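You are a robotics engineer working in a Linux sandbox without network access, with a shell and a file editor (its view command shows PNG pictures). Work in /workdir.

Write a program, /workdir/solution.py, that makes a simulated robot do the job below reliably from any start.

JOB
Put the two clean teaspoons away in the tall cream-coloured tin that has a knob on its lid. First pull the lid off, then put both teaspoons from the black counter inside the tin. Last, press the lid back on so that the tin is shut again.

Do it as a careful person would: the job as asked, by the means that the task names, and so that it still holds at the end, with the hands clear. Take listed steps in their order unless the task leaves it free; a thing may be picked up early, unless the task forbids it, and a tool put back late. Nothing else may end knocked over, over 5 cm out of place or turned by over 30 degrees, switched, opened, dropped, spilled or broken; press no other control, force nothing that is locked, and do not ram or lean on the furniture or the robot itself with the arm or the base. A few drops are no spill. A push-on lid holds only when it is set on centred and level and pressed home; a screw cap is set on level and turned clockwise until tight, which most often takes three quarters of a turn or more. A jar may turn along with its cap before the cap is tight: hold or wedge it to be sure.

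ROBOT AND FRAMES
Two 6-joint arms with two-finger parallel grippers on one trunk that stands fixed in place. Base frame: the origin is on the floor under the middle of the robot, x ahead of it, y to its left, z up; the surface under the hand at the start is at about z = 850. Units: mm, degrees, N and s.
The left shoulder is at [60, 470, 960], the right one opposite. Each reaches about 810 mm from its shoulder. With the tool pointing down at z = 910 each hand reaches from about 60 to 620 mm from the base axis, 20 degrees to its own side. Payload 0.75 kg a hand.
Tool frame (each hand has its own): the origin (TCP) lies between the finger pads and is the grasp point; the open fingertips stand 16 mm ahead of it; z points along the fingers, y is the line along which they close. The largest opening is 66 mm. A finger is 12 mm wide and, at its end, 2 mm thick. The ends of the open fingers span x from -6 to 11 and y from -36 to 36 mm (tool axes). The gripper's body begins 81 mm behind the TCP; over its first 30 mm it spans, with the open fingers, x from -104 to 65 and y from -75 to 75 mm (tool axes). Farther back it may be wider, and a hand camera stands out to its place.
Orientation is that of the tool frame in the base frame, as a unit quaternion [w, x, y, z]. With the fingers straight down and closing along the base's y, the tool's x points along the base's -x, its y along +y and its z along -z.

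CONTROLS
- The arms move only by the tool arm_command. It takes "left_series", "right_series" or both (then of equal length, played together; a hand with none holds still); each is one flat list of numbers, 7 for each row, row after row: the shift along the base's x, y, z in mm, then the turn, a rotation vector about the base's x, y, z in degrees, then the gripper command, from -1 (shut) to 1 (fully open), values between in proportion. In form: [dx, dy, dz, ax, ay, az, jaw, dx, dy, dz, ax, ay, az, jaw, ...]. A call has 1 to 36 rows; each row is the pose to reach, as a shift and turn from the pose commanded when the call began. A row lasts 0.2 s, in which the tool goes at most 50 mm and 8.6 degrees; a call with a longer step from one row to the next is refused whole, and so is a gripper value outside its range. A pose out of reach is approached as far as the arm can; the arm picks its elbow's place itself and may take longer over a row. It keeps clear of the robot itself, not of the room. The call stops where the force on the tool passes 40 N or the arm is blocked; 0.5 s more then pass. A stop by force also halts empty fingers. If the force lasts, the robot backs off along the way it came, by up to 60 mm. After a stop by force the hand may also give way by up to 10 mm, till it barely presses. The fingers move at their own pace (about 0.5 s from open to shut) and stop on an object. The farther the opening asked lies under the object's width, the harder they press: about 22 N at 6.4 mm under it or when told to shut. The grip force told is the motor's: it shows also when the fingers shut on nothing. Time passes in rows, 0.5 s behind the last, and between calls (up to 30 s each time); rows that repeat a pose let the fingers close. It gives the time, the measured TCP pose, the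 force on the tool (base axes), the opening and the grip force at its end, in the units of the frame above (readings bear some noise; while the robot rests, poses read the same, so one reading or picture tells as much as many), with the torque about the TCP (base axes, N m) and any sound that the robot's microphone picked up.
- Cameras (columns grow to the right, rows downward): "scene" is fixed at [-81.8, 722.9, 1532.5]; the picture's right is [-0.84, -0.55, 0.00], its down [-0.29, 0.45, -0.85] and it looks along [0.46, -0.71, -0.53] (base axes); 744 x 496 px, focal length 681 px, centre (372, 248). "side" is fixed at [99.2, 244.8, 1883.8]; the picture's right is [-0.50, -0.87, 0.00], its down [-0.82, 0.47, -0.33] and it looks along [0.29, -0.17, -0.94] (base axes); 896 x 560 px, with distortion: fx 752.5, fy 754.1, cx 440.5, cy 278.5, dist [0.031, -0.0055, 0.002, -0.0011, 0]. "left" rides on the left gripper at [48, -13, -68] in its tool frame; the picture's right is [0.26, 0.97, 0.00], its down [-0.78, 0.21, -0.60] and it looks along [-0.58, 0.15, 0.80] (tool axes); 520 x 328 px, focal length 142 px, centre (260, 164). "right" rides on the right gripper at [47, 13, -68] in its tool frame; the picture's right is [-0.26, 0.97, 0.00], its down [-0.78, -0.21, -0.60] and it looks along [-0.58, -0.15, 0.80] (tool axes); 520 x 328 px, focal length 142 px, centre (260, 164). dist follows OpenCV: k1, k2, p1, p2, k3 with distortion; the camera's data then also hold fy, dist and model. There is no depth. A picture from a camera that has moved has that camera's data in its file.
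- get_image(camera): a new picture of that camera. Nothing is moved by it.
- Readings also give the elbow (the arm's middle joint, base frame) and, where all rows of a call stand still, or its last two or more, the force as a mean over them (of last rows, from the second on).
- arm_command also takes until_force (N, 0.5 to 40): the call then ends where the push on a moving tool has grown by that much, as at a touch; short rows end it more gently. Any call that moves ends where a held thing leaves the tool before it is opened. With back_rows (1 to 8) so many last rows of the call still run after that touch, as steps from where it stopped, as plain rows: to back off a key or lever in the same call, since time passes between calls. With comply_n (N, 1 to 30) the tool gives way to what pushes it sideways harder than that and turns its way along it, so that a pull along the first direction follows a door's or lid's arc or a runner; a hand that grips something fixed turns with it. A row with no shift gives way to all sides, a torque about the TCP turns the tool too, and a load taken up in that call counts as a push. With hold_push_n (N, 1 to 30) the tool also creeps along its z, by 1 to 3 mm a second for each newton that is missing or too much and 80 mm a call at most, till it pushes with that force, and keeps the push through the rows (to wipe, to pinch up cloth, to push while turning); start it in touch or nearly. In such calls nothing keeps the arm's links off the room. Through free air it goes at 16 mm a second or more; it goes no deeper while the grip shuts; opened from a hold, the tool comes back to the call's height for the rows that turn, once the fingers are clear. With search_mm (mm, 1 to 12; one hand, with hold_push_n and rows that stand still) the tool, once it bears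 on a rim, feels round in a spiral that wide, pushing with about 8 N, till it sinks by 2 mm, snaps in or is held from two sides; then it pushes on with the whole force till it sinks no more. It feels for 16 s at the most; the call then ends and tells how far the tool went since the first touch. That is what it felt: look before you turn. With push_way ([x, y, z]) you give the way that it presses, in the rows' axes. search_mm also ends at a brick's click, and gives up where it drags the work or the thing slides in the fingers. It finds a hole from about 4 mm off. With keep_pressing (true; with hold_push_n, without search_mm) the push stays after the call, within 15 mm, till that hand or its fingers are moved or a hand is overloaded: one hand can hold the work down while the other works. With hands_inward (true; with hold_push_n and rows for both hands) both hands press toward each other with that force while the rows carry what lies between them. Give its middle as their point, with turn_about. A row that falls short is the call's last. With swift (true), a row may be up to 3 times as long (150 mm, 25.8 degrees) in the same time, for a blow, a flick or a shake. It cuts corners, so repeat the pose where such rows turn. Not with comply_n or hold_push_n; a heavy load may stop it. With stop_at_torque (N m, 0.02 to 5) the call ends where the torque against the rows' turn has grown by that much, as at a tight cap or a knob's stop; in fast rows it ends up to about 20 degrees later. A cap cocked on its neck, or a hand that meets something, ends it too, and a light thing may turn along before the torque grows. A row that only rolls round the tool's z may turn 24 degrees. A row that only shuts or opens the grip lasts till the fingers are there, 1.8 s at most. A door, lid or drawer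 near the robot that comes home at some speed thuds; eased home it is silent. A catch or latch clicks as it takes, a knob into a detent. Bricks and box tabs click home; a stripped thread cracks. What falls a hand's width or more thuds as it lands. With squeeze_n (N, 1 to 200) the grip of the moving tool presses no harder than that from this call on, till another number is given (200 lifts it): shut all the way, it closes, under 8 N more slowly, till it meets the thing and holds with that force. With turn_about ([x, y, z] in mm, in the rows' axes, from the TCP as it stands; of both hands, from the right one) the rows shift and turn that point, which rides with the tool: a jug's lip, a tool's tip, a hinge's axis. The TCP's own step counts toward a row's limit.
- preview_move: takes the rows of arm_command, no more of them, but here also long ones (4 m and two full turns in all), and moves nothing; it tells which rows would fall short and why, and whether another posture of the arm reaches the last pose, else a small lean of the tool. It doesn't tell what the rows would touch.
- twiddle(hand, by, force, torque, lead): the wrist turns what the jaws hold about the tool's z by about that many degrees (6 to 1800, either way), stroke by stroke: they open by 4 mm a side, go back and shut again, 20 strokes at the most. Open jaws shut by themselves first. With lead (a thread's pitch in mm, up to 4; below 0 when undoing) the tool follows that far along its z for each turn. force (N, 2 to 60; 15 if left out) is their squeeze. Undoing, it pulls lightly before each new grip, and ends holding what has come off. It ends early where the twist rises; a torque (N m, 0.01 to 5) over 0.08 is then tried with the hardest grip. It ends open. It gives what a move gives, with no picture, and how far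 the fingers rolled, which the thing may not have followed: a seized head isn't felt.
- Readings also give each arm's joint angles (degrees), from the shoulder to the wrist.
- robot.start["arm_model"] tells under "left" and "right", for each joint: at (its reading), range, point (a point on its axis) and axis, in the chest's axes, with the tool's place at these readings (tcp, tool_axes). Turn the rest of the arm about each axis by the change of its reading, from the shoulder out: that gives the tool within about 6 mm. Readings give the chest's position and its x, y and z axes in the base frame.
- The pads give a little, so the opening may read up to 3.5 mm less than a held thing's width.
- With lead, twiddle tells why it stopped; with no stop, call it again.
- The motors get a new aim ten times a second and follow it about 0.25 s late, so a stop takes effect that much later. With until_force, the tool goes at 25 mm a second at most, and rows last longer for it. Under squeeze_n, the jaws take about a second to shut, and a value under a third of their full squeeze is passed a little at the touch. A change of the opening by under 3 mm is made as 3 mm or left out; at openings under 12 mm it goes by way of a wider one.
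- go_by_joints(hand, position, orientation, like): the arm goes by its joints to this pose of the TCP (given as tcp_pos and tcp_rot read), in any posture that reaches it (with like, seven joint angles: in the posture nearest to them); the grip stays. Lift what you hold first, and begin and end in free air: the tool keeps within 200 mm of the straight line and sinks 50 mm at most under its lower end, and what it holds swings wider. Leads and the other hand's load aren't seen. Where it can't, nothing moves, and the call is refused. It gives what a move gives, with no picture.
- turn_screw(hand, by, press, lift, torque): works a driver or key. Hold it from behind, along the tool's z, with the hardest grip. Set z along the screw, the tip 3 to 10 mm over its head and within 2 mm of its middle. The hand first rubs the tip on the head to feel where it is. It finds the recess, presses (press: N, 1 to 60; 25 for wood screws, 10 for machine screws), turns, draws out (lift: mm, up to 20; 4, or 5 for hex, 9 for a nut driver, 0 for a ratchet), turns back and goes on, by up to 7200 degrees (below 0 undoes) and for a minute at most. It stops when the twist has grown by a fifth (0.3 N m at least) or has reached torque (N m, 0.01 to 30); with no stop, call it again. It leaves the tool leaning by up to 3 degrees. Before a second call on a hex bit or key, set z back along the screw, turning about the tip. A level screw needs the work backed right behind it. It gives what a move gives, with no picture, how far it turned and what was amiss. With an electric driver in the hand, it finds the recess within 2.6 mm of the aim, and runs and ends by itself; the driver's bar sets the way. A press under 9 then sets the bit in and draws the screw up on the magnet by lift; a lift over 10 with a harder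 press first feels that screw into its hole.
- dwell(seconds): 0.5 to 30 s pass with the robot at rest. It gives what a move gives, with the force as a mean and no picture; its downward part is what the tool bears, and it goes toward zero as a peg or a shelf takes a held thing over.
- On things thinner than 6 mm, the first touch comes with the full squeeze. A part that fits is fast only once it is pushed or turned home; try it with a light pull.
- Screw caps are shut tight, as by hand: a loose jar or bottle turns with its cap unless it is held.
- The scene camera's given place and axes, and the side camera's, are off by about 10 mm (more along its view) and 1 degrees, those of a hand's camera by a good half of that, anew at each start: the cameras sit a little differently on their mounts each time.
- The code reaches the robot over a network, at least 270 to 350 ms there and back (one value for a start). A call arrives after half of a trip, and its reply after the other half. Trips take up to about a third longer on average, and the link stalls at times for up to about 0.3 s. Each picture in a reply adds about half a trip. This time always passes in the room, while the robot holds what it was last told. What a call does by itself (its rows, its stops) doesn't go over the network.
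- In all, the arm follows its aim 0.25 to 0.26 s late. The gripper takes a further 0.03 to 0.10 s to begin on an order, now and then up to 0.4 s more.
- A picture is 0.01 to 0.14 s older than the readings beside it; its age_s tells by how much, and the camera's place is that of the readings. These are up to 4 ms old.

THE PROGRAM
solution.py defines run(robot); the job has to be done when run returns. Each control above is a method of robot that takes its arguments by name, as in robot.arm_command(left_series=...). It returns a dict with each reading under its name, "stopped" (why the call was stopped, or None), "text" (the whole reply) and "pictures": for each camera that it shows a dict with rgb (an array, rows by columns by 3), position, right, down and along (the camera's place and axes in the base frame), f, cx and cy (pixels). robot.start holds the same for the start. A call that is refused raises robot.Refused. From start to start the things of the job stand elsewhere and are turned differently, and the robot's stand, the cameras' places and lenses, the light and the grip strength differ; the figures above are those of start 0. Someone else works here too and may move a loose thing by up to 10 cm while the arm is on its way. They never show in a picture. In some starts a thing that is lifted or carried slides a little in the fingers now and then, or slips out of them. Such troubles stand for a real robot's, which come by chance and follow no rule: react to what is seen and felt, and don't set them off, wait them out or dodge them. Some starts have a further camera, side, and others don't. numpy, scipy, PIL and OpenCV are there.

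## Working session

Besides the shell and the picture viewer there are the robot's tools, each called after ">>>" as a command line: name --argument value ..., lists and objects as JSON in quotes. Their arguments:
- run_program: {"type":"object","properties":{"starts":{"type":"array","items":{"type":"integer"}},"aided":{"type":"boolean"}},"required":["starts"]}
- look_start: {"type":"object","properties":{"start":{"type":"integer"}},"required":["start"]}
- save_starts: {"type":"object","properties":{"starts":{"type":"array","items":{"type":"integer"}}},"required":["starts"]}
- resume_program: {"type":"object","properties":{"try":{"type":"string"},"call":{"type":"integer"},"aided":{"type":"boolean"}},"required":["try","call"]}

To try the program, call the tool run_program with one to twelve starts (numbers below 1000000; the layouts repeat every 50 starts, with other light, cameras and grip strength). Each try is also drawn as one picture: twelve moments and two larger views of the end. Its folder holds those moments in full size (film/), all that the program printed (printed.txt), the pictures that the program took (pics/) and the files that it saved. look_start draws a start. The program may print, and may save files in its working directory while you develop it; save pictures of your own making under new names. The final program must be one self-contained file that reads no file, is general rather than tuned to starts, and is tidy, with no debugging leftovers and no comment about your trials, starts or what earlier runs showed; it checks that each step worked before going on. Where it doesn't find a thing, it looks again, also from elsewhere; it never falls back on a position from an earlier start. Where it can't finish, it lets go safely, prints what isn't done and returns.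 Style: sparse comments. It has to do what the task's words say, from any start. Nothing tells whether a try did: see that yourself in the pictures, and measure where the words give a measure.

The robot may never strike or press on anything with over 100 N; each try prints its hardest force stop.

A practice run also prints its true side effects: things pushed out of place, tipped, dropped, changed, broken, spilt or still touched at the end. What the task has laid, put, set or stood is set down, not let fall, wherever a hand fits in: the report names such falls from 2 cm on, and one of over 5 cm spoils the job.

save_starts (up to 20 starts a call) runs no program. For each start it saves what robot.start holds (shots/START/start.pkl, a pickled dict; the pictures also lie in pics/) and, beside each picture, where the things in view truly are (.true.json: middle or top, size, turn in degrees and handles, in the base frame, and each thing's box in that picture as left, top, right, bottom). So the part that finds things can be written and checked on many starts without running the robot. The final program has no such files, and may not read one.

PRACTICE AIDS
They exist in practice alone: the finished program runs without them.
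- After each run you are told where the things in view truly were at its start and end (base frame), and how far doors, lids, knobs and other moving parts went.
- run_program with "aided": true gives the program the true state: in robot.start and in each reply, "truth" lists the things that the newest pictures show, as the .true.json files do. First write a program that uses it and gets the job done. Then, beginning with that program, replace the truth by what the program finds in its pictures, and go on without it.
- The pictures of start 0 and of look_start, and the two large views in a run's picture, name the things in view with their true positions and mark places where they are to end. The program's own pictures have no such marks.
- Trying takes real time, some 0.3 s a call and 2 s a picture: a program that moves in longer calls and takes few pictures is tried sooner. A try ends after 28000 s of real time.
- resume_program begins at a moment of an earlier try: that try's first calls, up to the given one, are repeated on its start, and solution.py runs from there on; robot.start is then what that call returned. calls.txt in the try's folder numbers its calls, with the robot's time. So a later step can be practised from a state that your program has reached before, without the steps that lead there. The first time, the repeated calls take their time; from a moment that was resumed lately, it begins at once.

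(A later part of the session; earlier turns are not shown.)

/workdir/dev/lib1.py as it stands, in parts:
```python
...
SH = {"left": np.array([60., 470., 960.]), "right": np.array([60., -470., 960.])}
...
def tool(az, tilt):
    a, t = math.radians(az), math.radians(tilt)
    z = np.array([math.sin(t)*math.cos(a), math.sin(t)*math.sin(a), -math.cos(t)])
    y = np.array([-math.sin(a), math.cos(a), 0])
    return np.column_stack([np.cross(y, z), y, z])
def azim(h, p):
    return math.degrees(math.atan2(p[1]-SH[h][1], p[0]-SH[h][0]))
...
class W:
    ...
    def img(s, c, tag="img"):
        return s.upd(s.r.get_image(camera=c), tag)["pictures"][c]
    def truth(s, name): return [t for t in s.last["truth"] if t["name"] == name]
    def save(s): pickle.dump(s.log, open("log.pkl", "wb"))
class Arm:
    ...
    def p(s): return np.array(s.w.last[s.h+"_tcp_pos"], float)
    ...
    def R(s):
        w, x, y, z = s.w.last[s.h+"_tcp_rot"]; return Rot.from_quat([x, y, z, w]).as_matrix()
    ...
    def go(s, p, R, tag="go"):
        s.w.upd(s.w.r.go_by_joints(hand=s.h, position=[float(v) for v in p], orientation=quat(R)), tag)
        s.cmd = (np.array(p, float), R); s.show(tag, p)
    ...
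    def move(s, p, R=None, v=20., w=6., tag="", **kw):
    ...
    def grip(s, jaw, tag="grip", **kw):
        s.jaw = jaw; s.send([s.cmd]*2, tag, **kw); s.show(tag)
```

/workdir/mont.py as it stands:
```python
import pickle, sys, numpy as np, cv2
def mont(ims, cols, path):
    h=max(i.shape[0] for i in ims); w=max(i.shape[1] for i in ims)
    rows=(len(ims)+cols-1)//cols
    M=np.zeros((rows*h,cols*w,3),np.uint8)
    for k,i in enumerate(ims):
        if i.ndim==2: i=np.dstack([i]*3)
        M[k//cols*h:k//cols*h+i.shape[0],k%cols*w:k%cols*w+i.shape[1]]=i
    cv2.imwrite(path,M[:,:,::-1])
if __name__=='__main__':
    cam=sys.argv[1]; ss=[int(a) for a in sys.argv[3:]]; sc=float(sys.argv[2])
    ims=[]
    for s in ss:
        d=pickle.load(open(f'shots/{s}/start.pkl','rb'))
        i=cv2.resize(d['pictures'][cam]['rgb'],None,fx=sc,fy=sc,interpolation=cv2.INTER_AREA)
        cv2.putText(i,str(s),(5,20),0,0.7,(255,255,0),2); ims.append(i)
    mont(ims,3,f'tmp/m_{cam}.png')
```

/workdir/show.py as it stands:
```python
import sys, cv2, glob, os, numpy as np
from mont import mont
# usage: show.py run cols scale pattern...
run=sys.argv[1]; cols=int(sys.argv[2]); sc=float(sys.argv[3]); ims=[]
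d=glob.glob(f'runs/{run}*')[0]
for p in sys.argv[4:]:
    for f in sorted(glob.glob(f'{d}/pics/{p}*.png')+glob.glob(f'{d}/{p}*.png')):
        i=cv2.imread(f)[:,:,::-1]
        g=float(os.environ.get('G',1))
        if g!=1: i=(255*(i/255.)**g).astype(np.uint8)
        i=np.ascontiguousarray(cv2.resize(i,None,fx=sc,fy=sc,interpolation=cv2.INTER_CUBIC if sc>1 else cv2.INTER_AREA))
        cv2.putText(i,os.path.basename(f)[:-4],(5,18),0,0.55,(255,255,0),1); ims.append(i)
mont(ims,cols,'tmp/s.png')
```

```bash
cd /workdir; sed -n 17,32p runs/008_start1/printed.txt | cut -c1-190; ls runs/008_start1/pics/*.png | xargs -n1 basename | tr '\n' ' '; G=0.55 python3 show.py 008 2 1.3 02[2-9]_s 02[4-9]_left 00[3-9]_left 013_right
```

```text
[28]  t=36.4 p=[ 571.2  -11.  1075. ] err=[ 1.2 -1.5 -5.5] tilt=57.3 F=[3.3, 0.0, -7.3] w=22.9 q=[42.  34.5 53.6 -0.5 34.6  0.4] e=[-0.2  2.8  0.8 -0.1  0.2  0.2]  
[29]  t=37.6 p=[ 570.4   -9.6 1077.9] err=[ 0.4 -0.1 -2.6] tilt=57.6 F=[0.0, 0.5, -7.6] w=22.9 q=[42.1 34.4 53.4 -0.  34.5  0. ] e=[-0.1  2.7  0.6 -0.1  0.5  0. ]  
[30]  t=39.1 p=[ 566.2  -10.2 1075.2] err=[ 1.1 -0.9 -5.5] tilt=57.5 F=[22.5, 18.9, 5.1] w=22.9 q=[42.4 33.5 55.4 -1.  33.6  0.8] e=[-0.2  2.8  0.4 -0.   0.2 -0.2]  
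[31]  t=40.4 p=[ 565.3  -10.3 1077.8] err=[ 0.2 -1.  -2.9] tilt=57.4 F=[0.9, -1.1, -8.0] w=22.9 q=[42.5 33.4 55.2 -1.  34.1  1.1] e=[-0.1  2.6  0.8 -0.5  0.3  0.2]  
[32]  t=41.6 p=[ 567.8  -10.2 1082.8] err=[0.4 0.1 2.3] tilt=58.6 F=[0.8, 2.5, 7.1] w=22.9 q=[42.2 33.3 55.  -0.1 33.1  0.1] e=[ 0.1 -0.   1.1  0.  -0.5 -0.1]  
[33]  t=42.9 p=[ 568.3  -10.2 1081. ] err=[0.9 0.1 0.5] tilt=58.5 F=[3.0, 3.3, 5.3] w=22.9 q=[42.1 33.5 55.  -0.1 33.1 -0. ] e=[-0.   0.1  1.   0.5 -0.8 -0.5]  
[34]  t=44.2 p=[ 570.2  -12.1 1078.8] err=[-0.6 -0.3 -2.8] tilt=57.7 F=[-20.1, -14.5, -7.1] w=22.9 q=[41.8 33.9 54.3  0.9 34.2 -0.9] e=[ 0.   0.1  1.2  0.4 -0.3 -0.5]  
[35]  t=45.4 p=[ 570.6  -12.1 1078.8] err=[-0.2 -0.3 -2.8] tilt=57.8 F=[-18.5, -17.3, -6.6] w=22.9 q=[41.7 33.9 54.3  0.8 34.  -0.9] e=[-0.2  0.2  1.2  0.8 -0.4 -0.7]  
[36]  t=46.6 p=[ 566.2  -13.  1074.3] err=[ 1.6 -0.  -4.3] tilt=57.3 F=[22.5, 18.9, 5.0] w=22.9 q=[42.1 33.1 56.2 -0.4 33.4  0.4] e=[-0.2  3.1 -0.5  0.1  0.9 -0.1]  
[37]  t=47.9 p=[ 565.6  -13.6 1073.1] err=[ 1.  -0.6 -5.5] tilt=57.5 F=[21.6, 17.8, 5.5] w=22.9 q=[42.1 32.8 57.  -0.3 32.7  0.3] e=[-0.2  2.8  0.3  0.2  0.3 -0.2]  
[38]  t=49.1 p=[ 572.2  -10.7 1076.6] err=[-0.4  1.1 -2.5] tilt=57.5 F=[-19.0, -16.2, -6.4] w=22.9 q=[41.8 34.7 53.2  0.5 34.6 -0.6] e=[ 0.2  0.5  0.4 -0.1  0.4  0. ]  
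[39]  t=50.4 p=[ 573.3  -10.3 1077.5] err=[ 0.7  1.5 -1.6] tilt=58.0 F=[20.3, 18.8, 5.8] w=22.9 q=[41.8 34.7 53.2  0.2 34.2 -0.2] e=[ 0.2  2.9 -0.4 -0.3  0.3  0.3]  
[40]  t=51.7 p=[ 559.2  -15.4 1076.1] err=[ 1.9  0.5 -4. ] tilt=57.8 F=[20.3, 17.7, 3.9] w=22.9 q=[42.5 31.1 59.5 -1.2 31.6  1.2] e=[-0.1  3.  -0.1 -0.1  0.2  0.2]  
[41]  t=52.9 p=[ 557.6  -14.5 1075.6] err=[ 0.3  1.4 -4.5] tilt=57.8 F=[16.2, 16.3, 0.8] w=22.9 q=[42.6 31.  59.8 -0.9 31.5  0.9] e=[-0.   2.9  0.1 -0.2 -0.3 -0. ]  
[42]  t=54.3 p=[ 566.2    7.6 1082.7] err=[ 1.3  0.2 -4.9] tilt=57.9 F=[-18.2, -19.6, -8.4] w=22.9 q=[43.8 36.9 48.3 -2.5 37.   2.9] e=[-0.2  0.5  1.1  0.2 -0.6 -0.2]  
[43]  t=55.5 p=[ 566.6    7.9 1082.3] err=[ 1.7  0.5 -5.3] tilt=57.8 F=[15.5, 14.0, 0.8] w=22.9 q=[43.8 37.1 48.  -2.9 37.2  3.1] e=[-0.1  3.   0.8 -0.2 -0.4  0. ]  
000_left.png 000_right.png 000_scene.png 000_side.png 003_left.png 006_left.png 008_left.png 010_left.png 015_right.png 018_right.png 020_right.png 022_right.png 026_scene.png 027_side.png 029_left.png 
```

View /workdir/tmp/s.png

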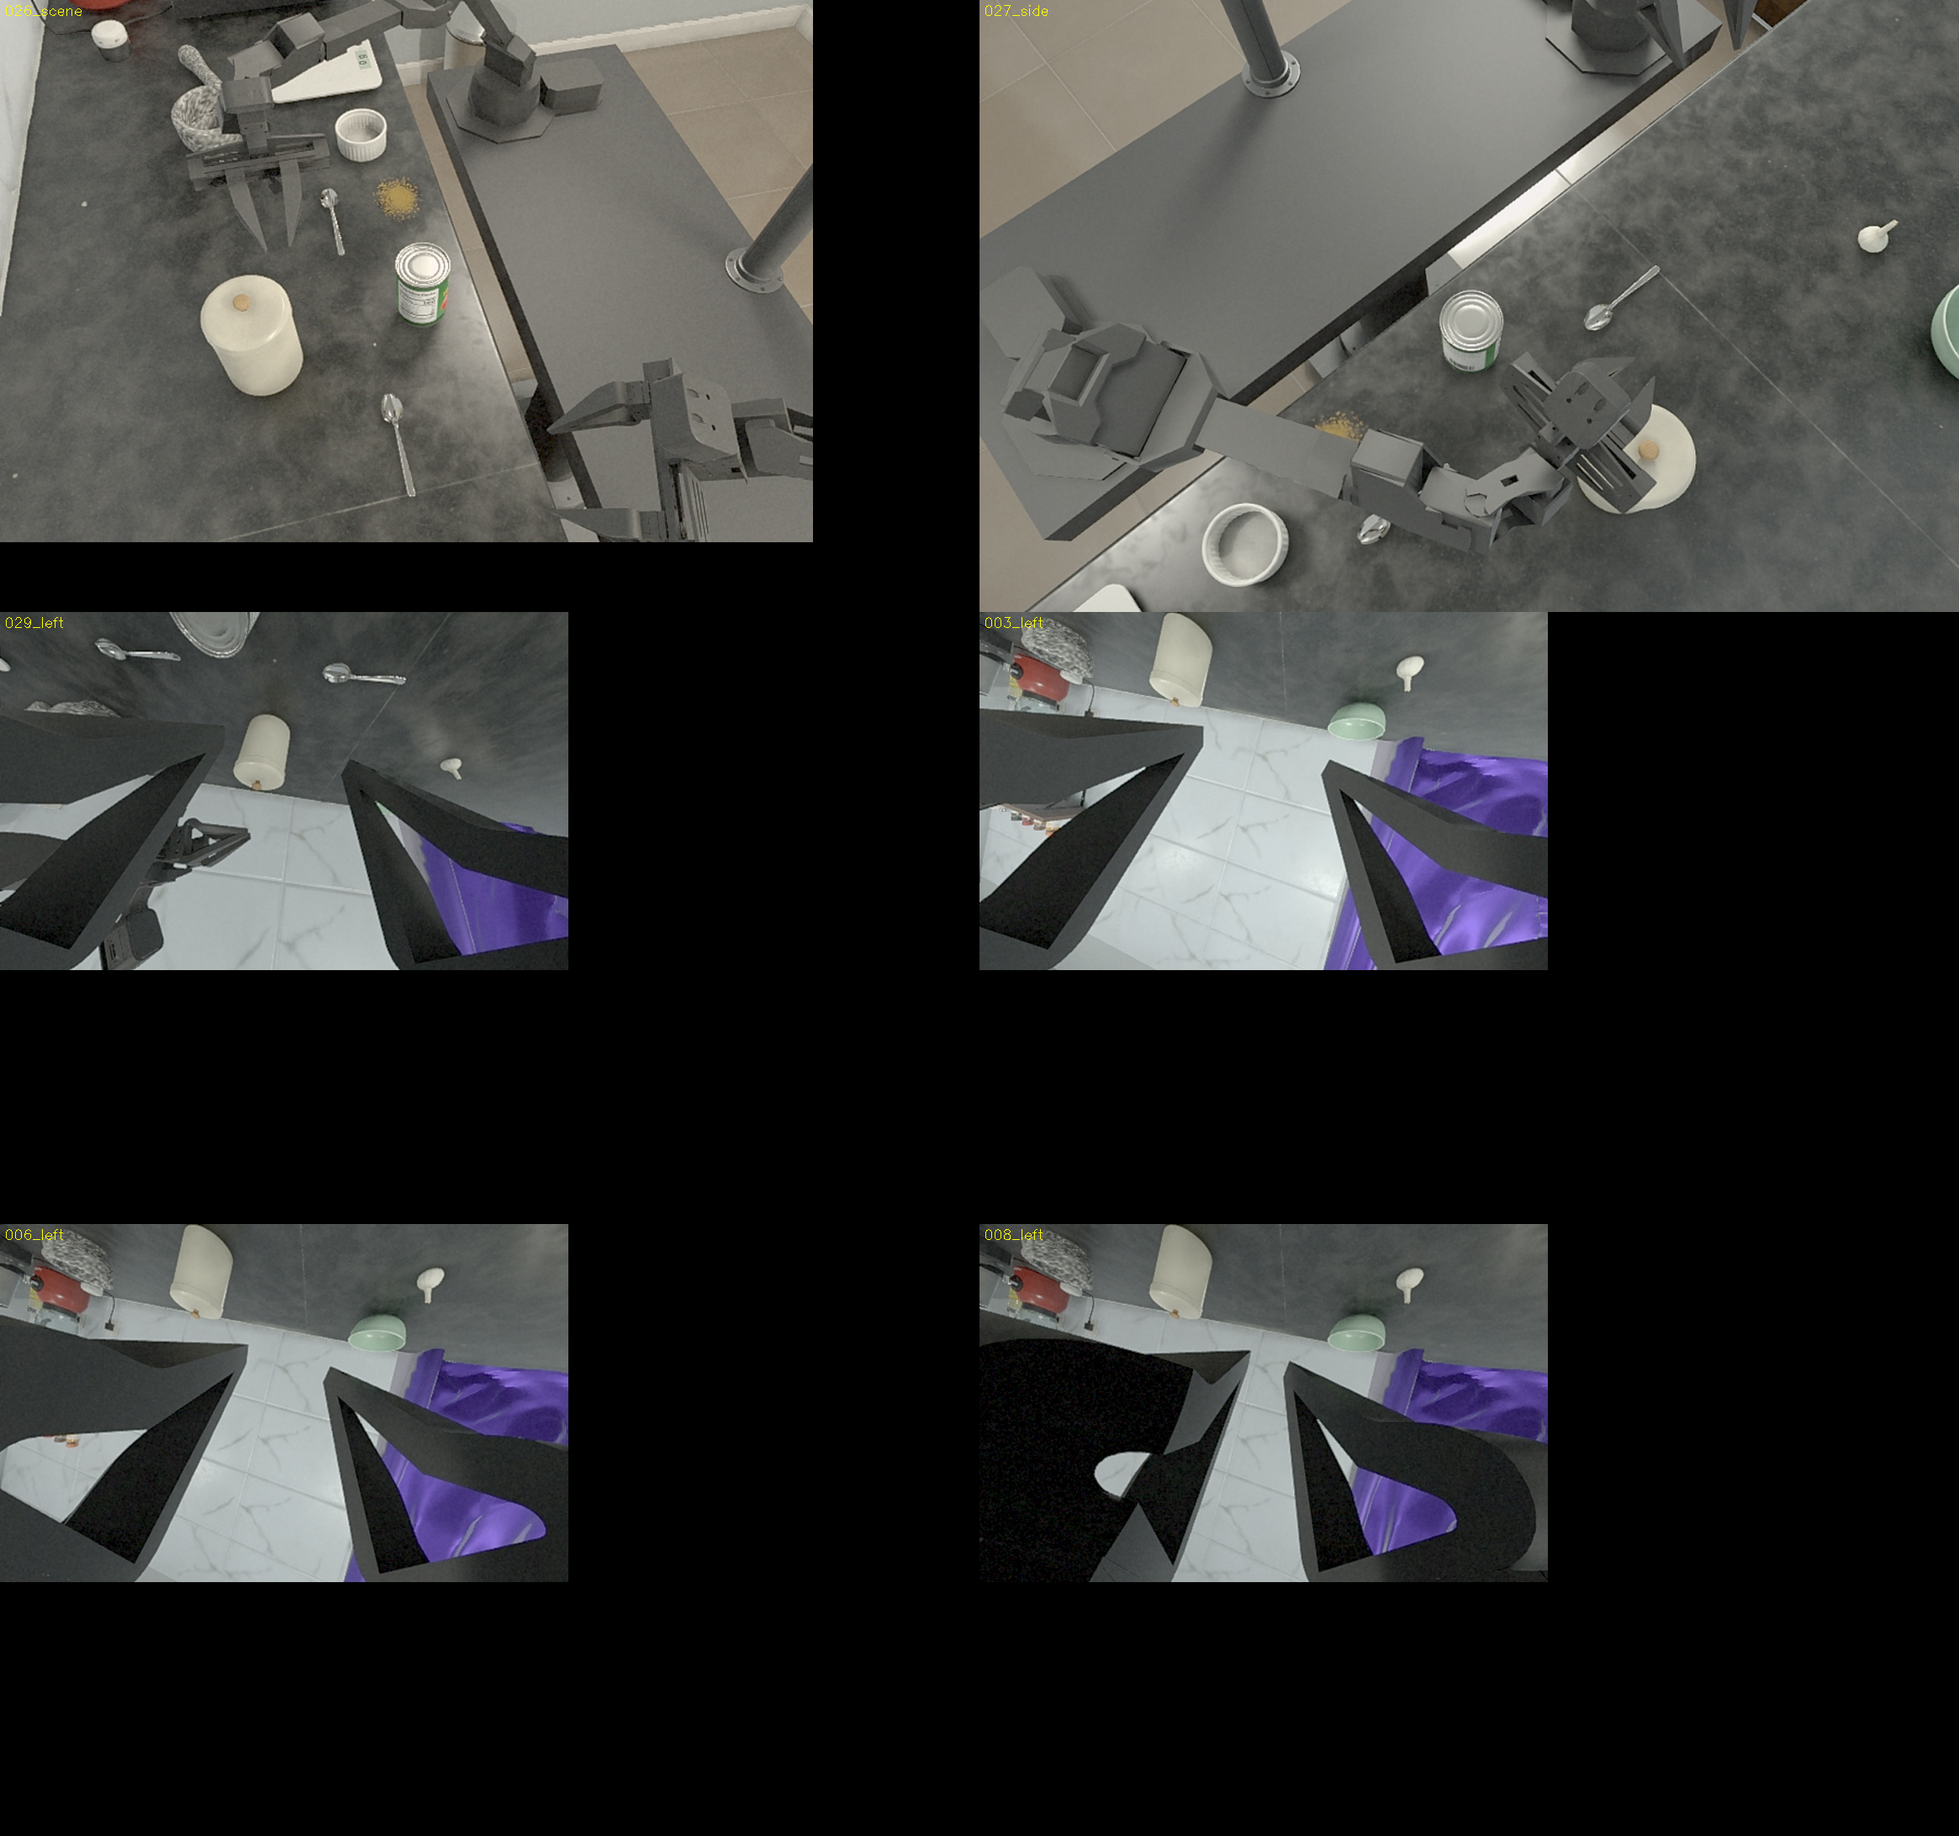

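```bash
cd /workdir; python3 - <<'E'
import cv2, numpy as np, json
from mont import mont
ims=[]
for n in ('003_left','008_left','010_left','015_right','020_right','022_right'):
    i=cv2.imread(f'runs/008_start1/pics/{n}.png')[:,:,::-1]
    i=(255*(i/255.)**.6).astype(np.uint8)
    c=np.ascontiguousarray(cv2.resize(i[90:210,180:340],None,fx=3.2,fy=3.2,interpolation=cv2.INTER_CUBIC))
    ims.append(c)
mont(ims,3,'tmp/s.png')
E
```

```text
(no output)
```

View /workdir/tmp/s.png

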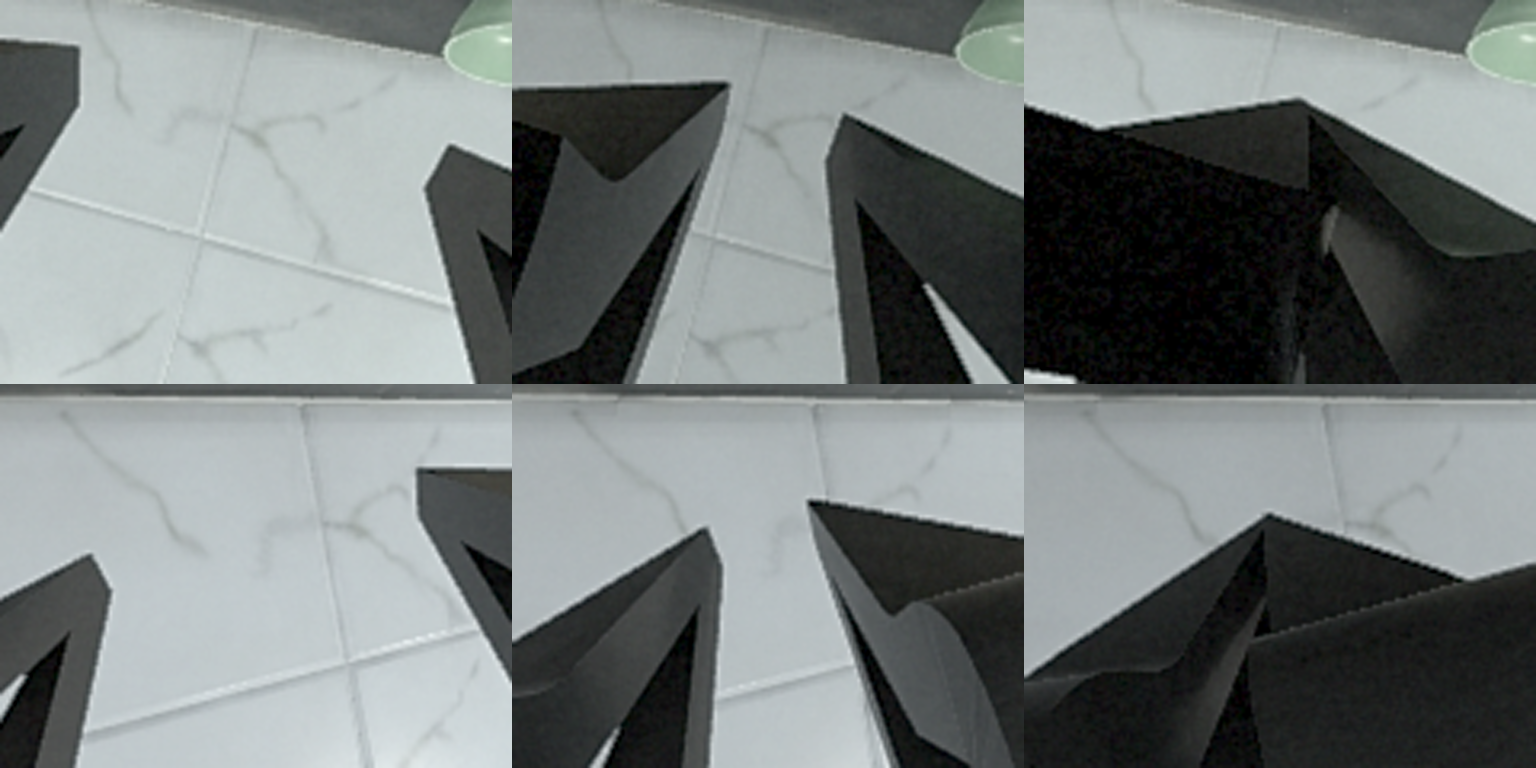

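```bash
cd /workdir; cat > dev/e5.py <<'E'
def run(robot):
    w = W(robot); A = {h: Arm(w, h, robot.start["arm_model"]) for h in ("left", "right")}
    pickle.dump(robot.start, open("start.pkl", "wb"))
    tin = np.array(w.truth("tea canister")[0]["centre"]); sp = sorted([np.array(t["centre"]) for t in w.truth("teaspoon")], key=lambda p: -p[1])
    for h, sg in (("left", 1), ("right", -1)):
        a = A[h]
        a.go([480, sg*330, 1160], tool(-sg*18, 62))
        for j in (1, .3, -.3):
            if j < 1: a.grip(j)
            w.img(h, "fing")
        a.grip(1)
    w.img("scene", "clear")
    for h, sg, s in (("left", 1, sp[0]), ("right", -1, sp[1])):
        a = A[h]
        a.go([330, sg*280, 1130], tool(-sg*35, 0)); w.img(h, "survey")
        g = s+[0, 58, 0]
        a.go([g[0], g[1], 1050], tool(90, 0)); w.img(h, "spoon")
        a.move([g[0], g[1], 960]); w.img(h, "spoon")
        a.move([g[0], g[1], 1060])
        a.go([330, sg*380, 1130], tool(-sg*20, 0))
    h = min(SH, key=lambda k: np.linalg.norm((tin-SH[k])[:2])); a = A[h]
    k = np.array([tin[0], tin[1], 1010.]); R = tool(azim(h, k), 54)
    a.go(k-130*R[:, 2]+[0, 0, 50], tool(azim(h, k), 35)); w.img(h, "tin")
    a.move(k-70*R[:, 2]+[0, 0, 10], R); w.img(h, "tin")
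    a.move(k-35*R[:, 2]+[0, 0, 10], R); w.img(h, "tin")
    w.save()
E
cat dev/lib1.py dev/e5.py > solution.py
```

```text
(no output)
```

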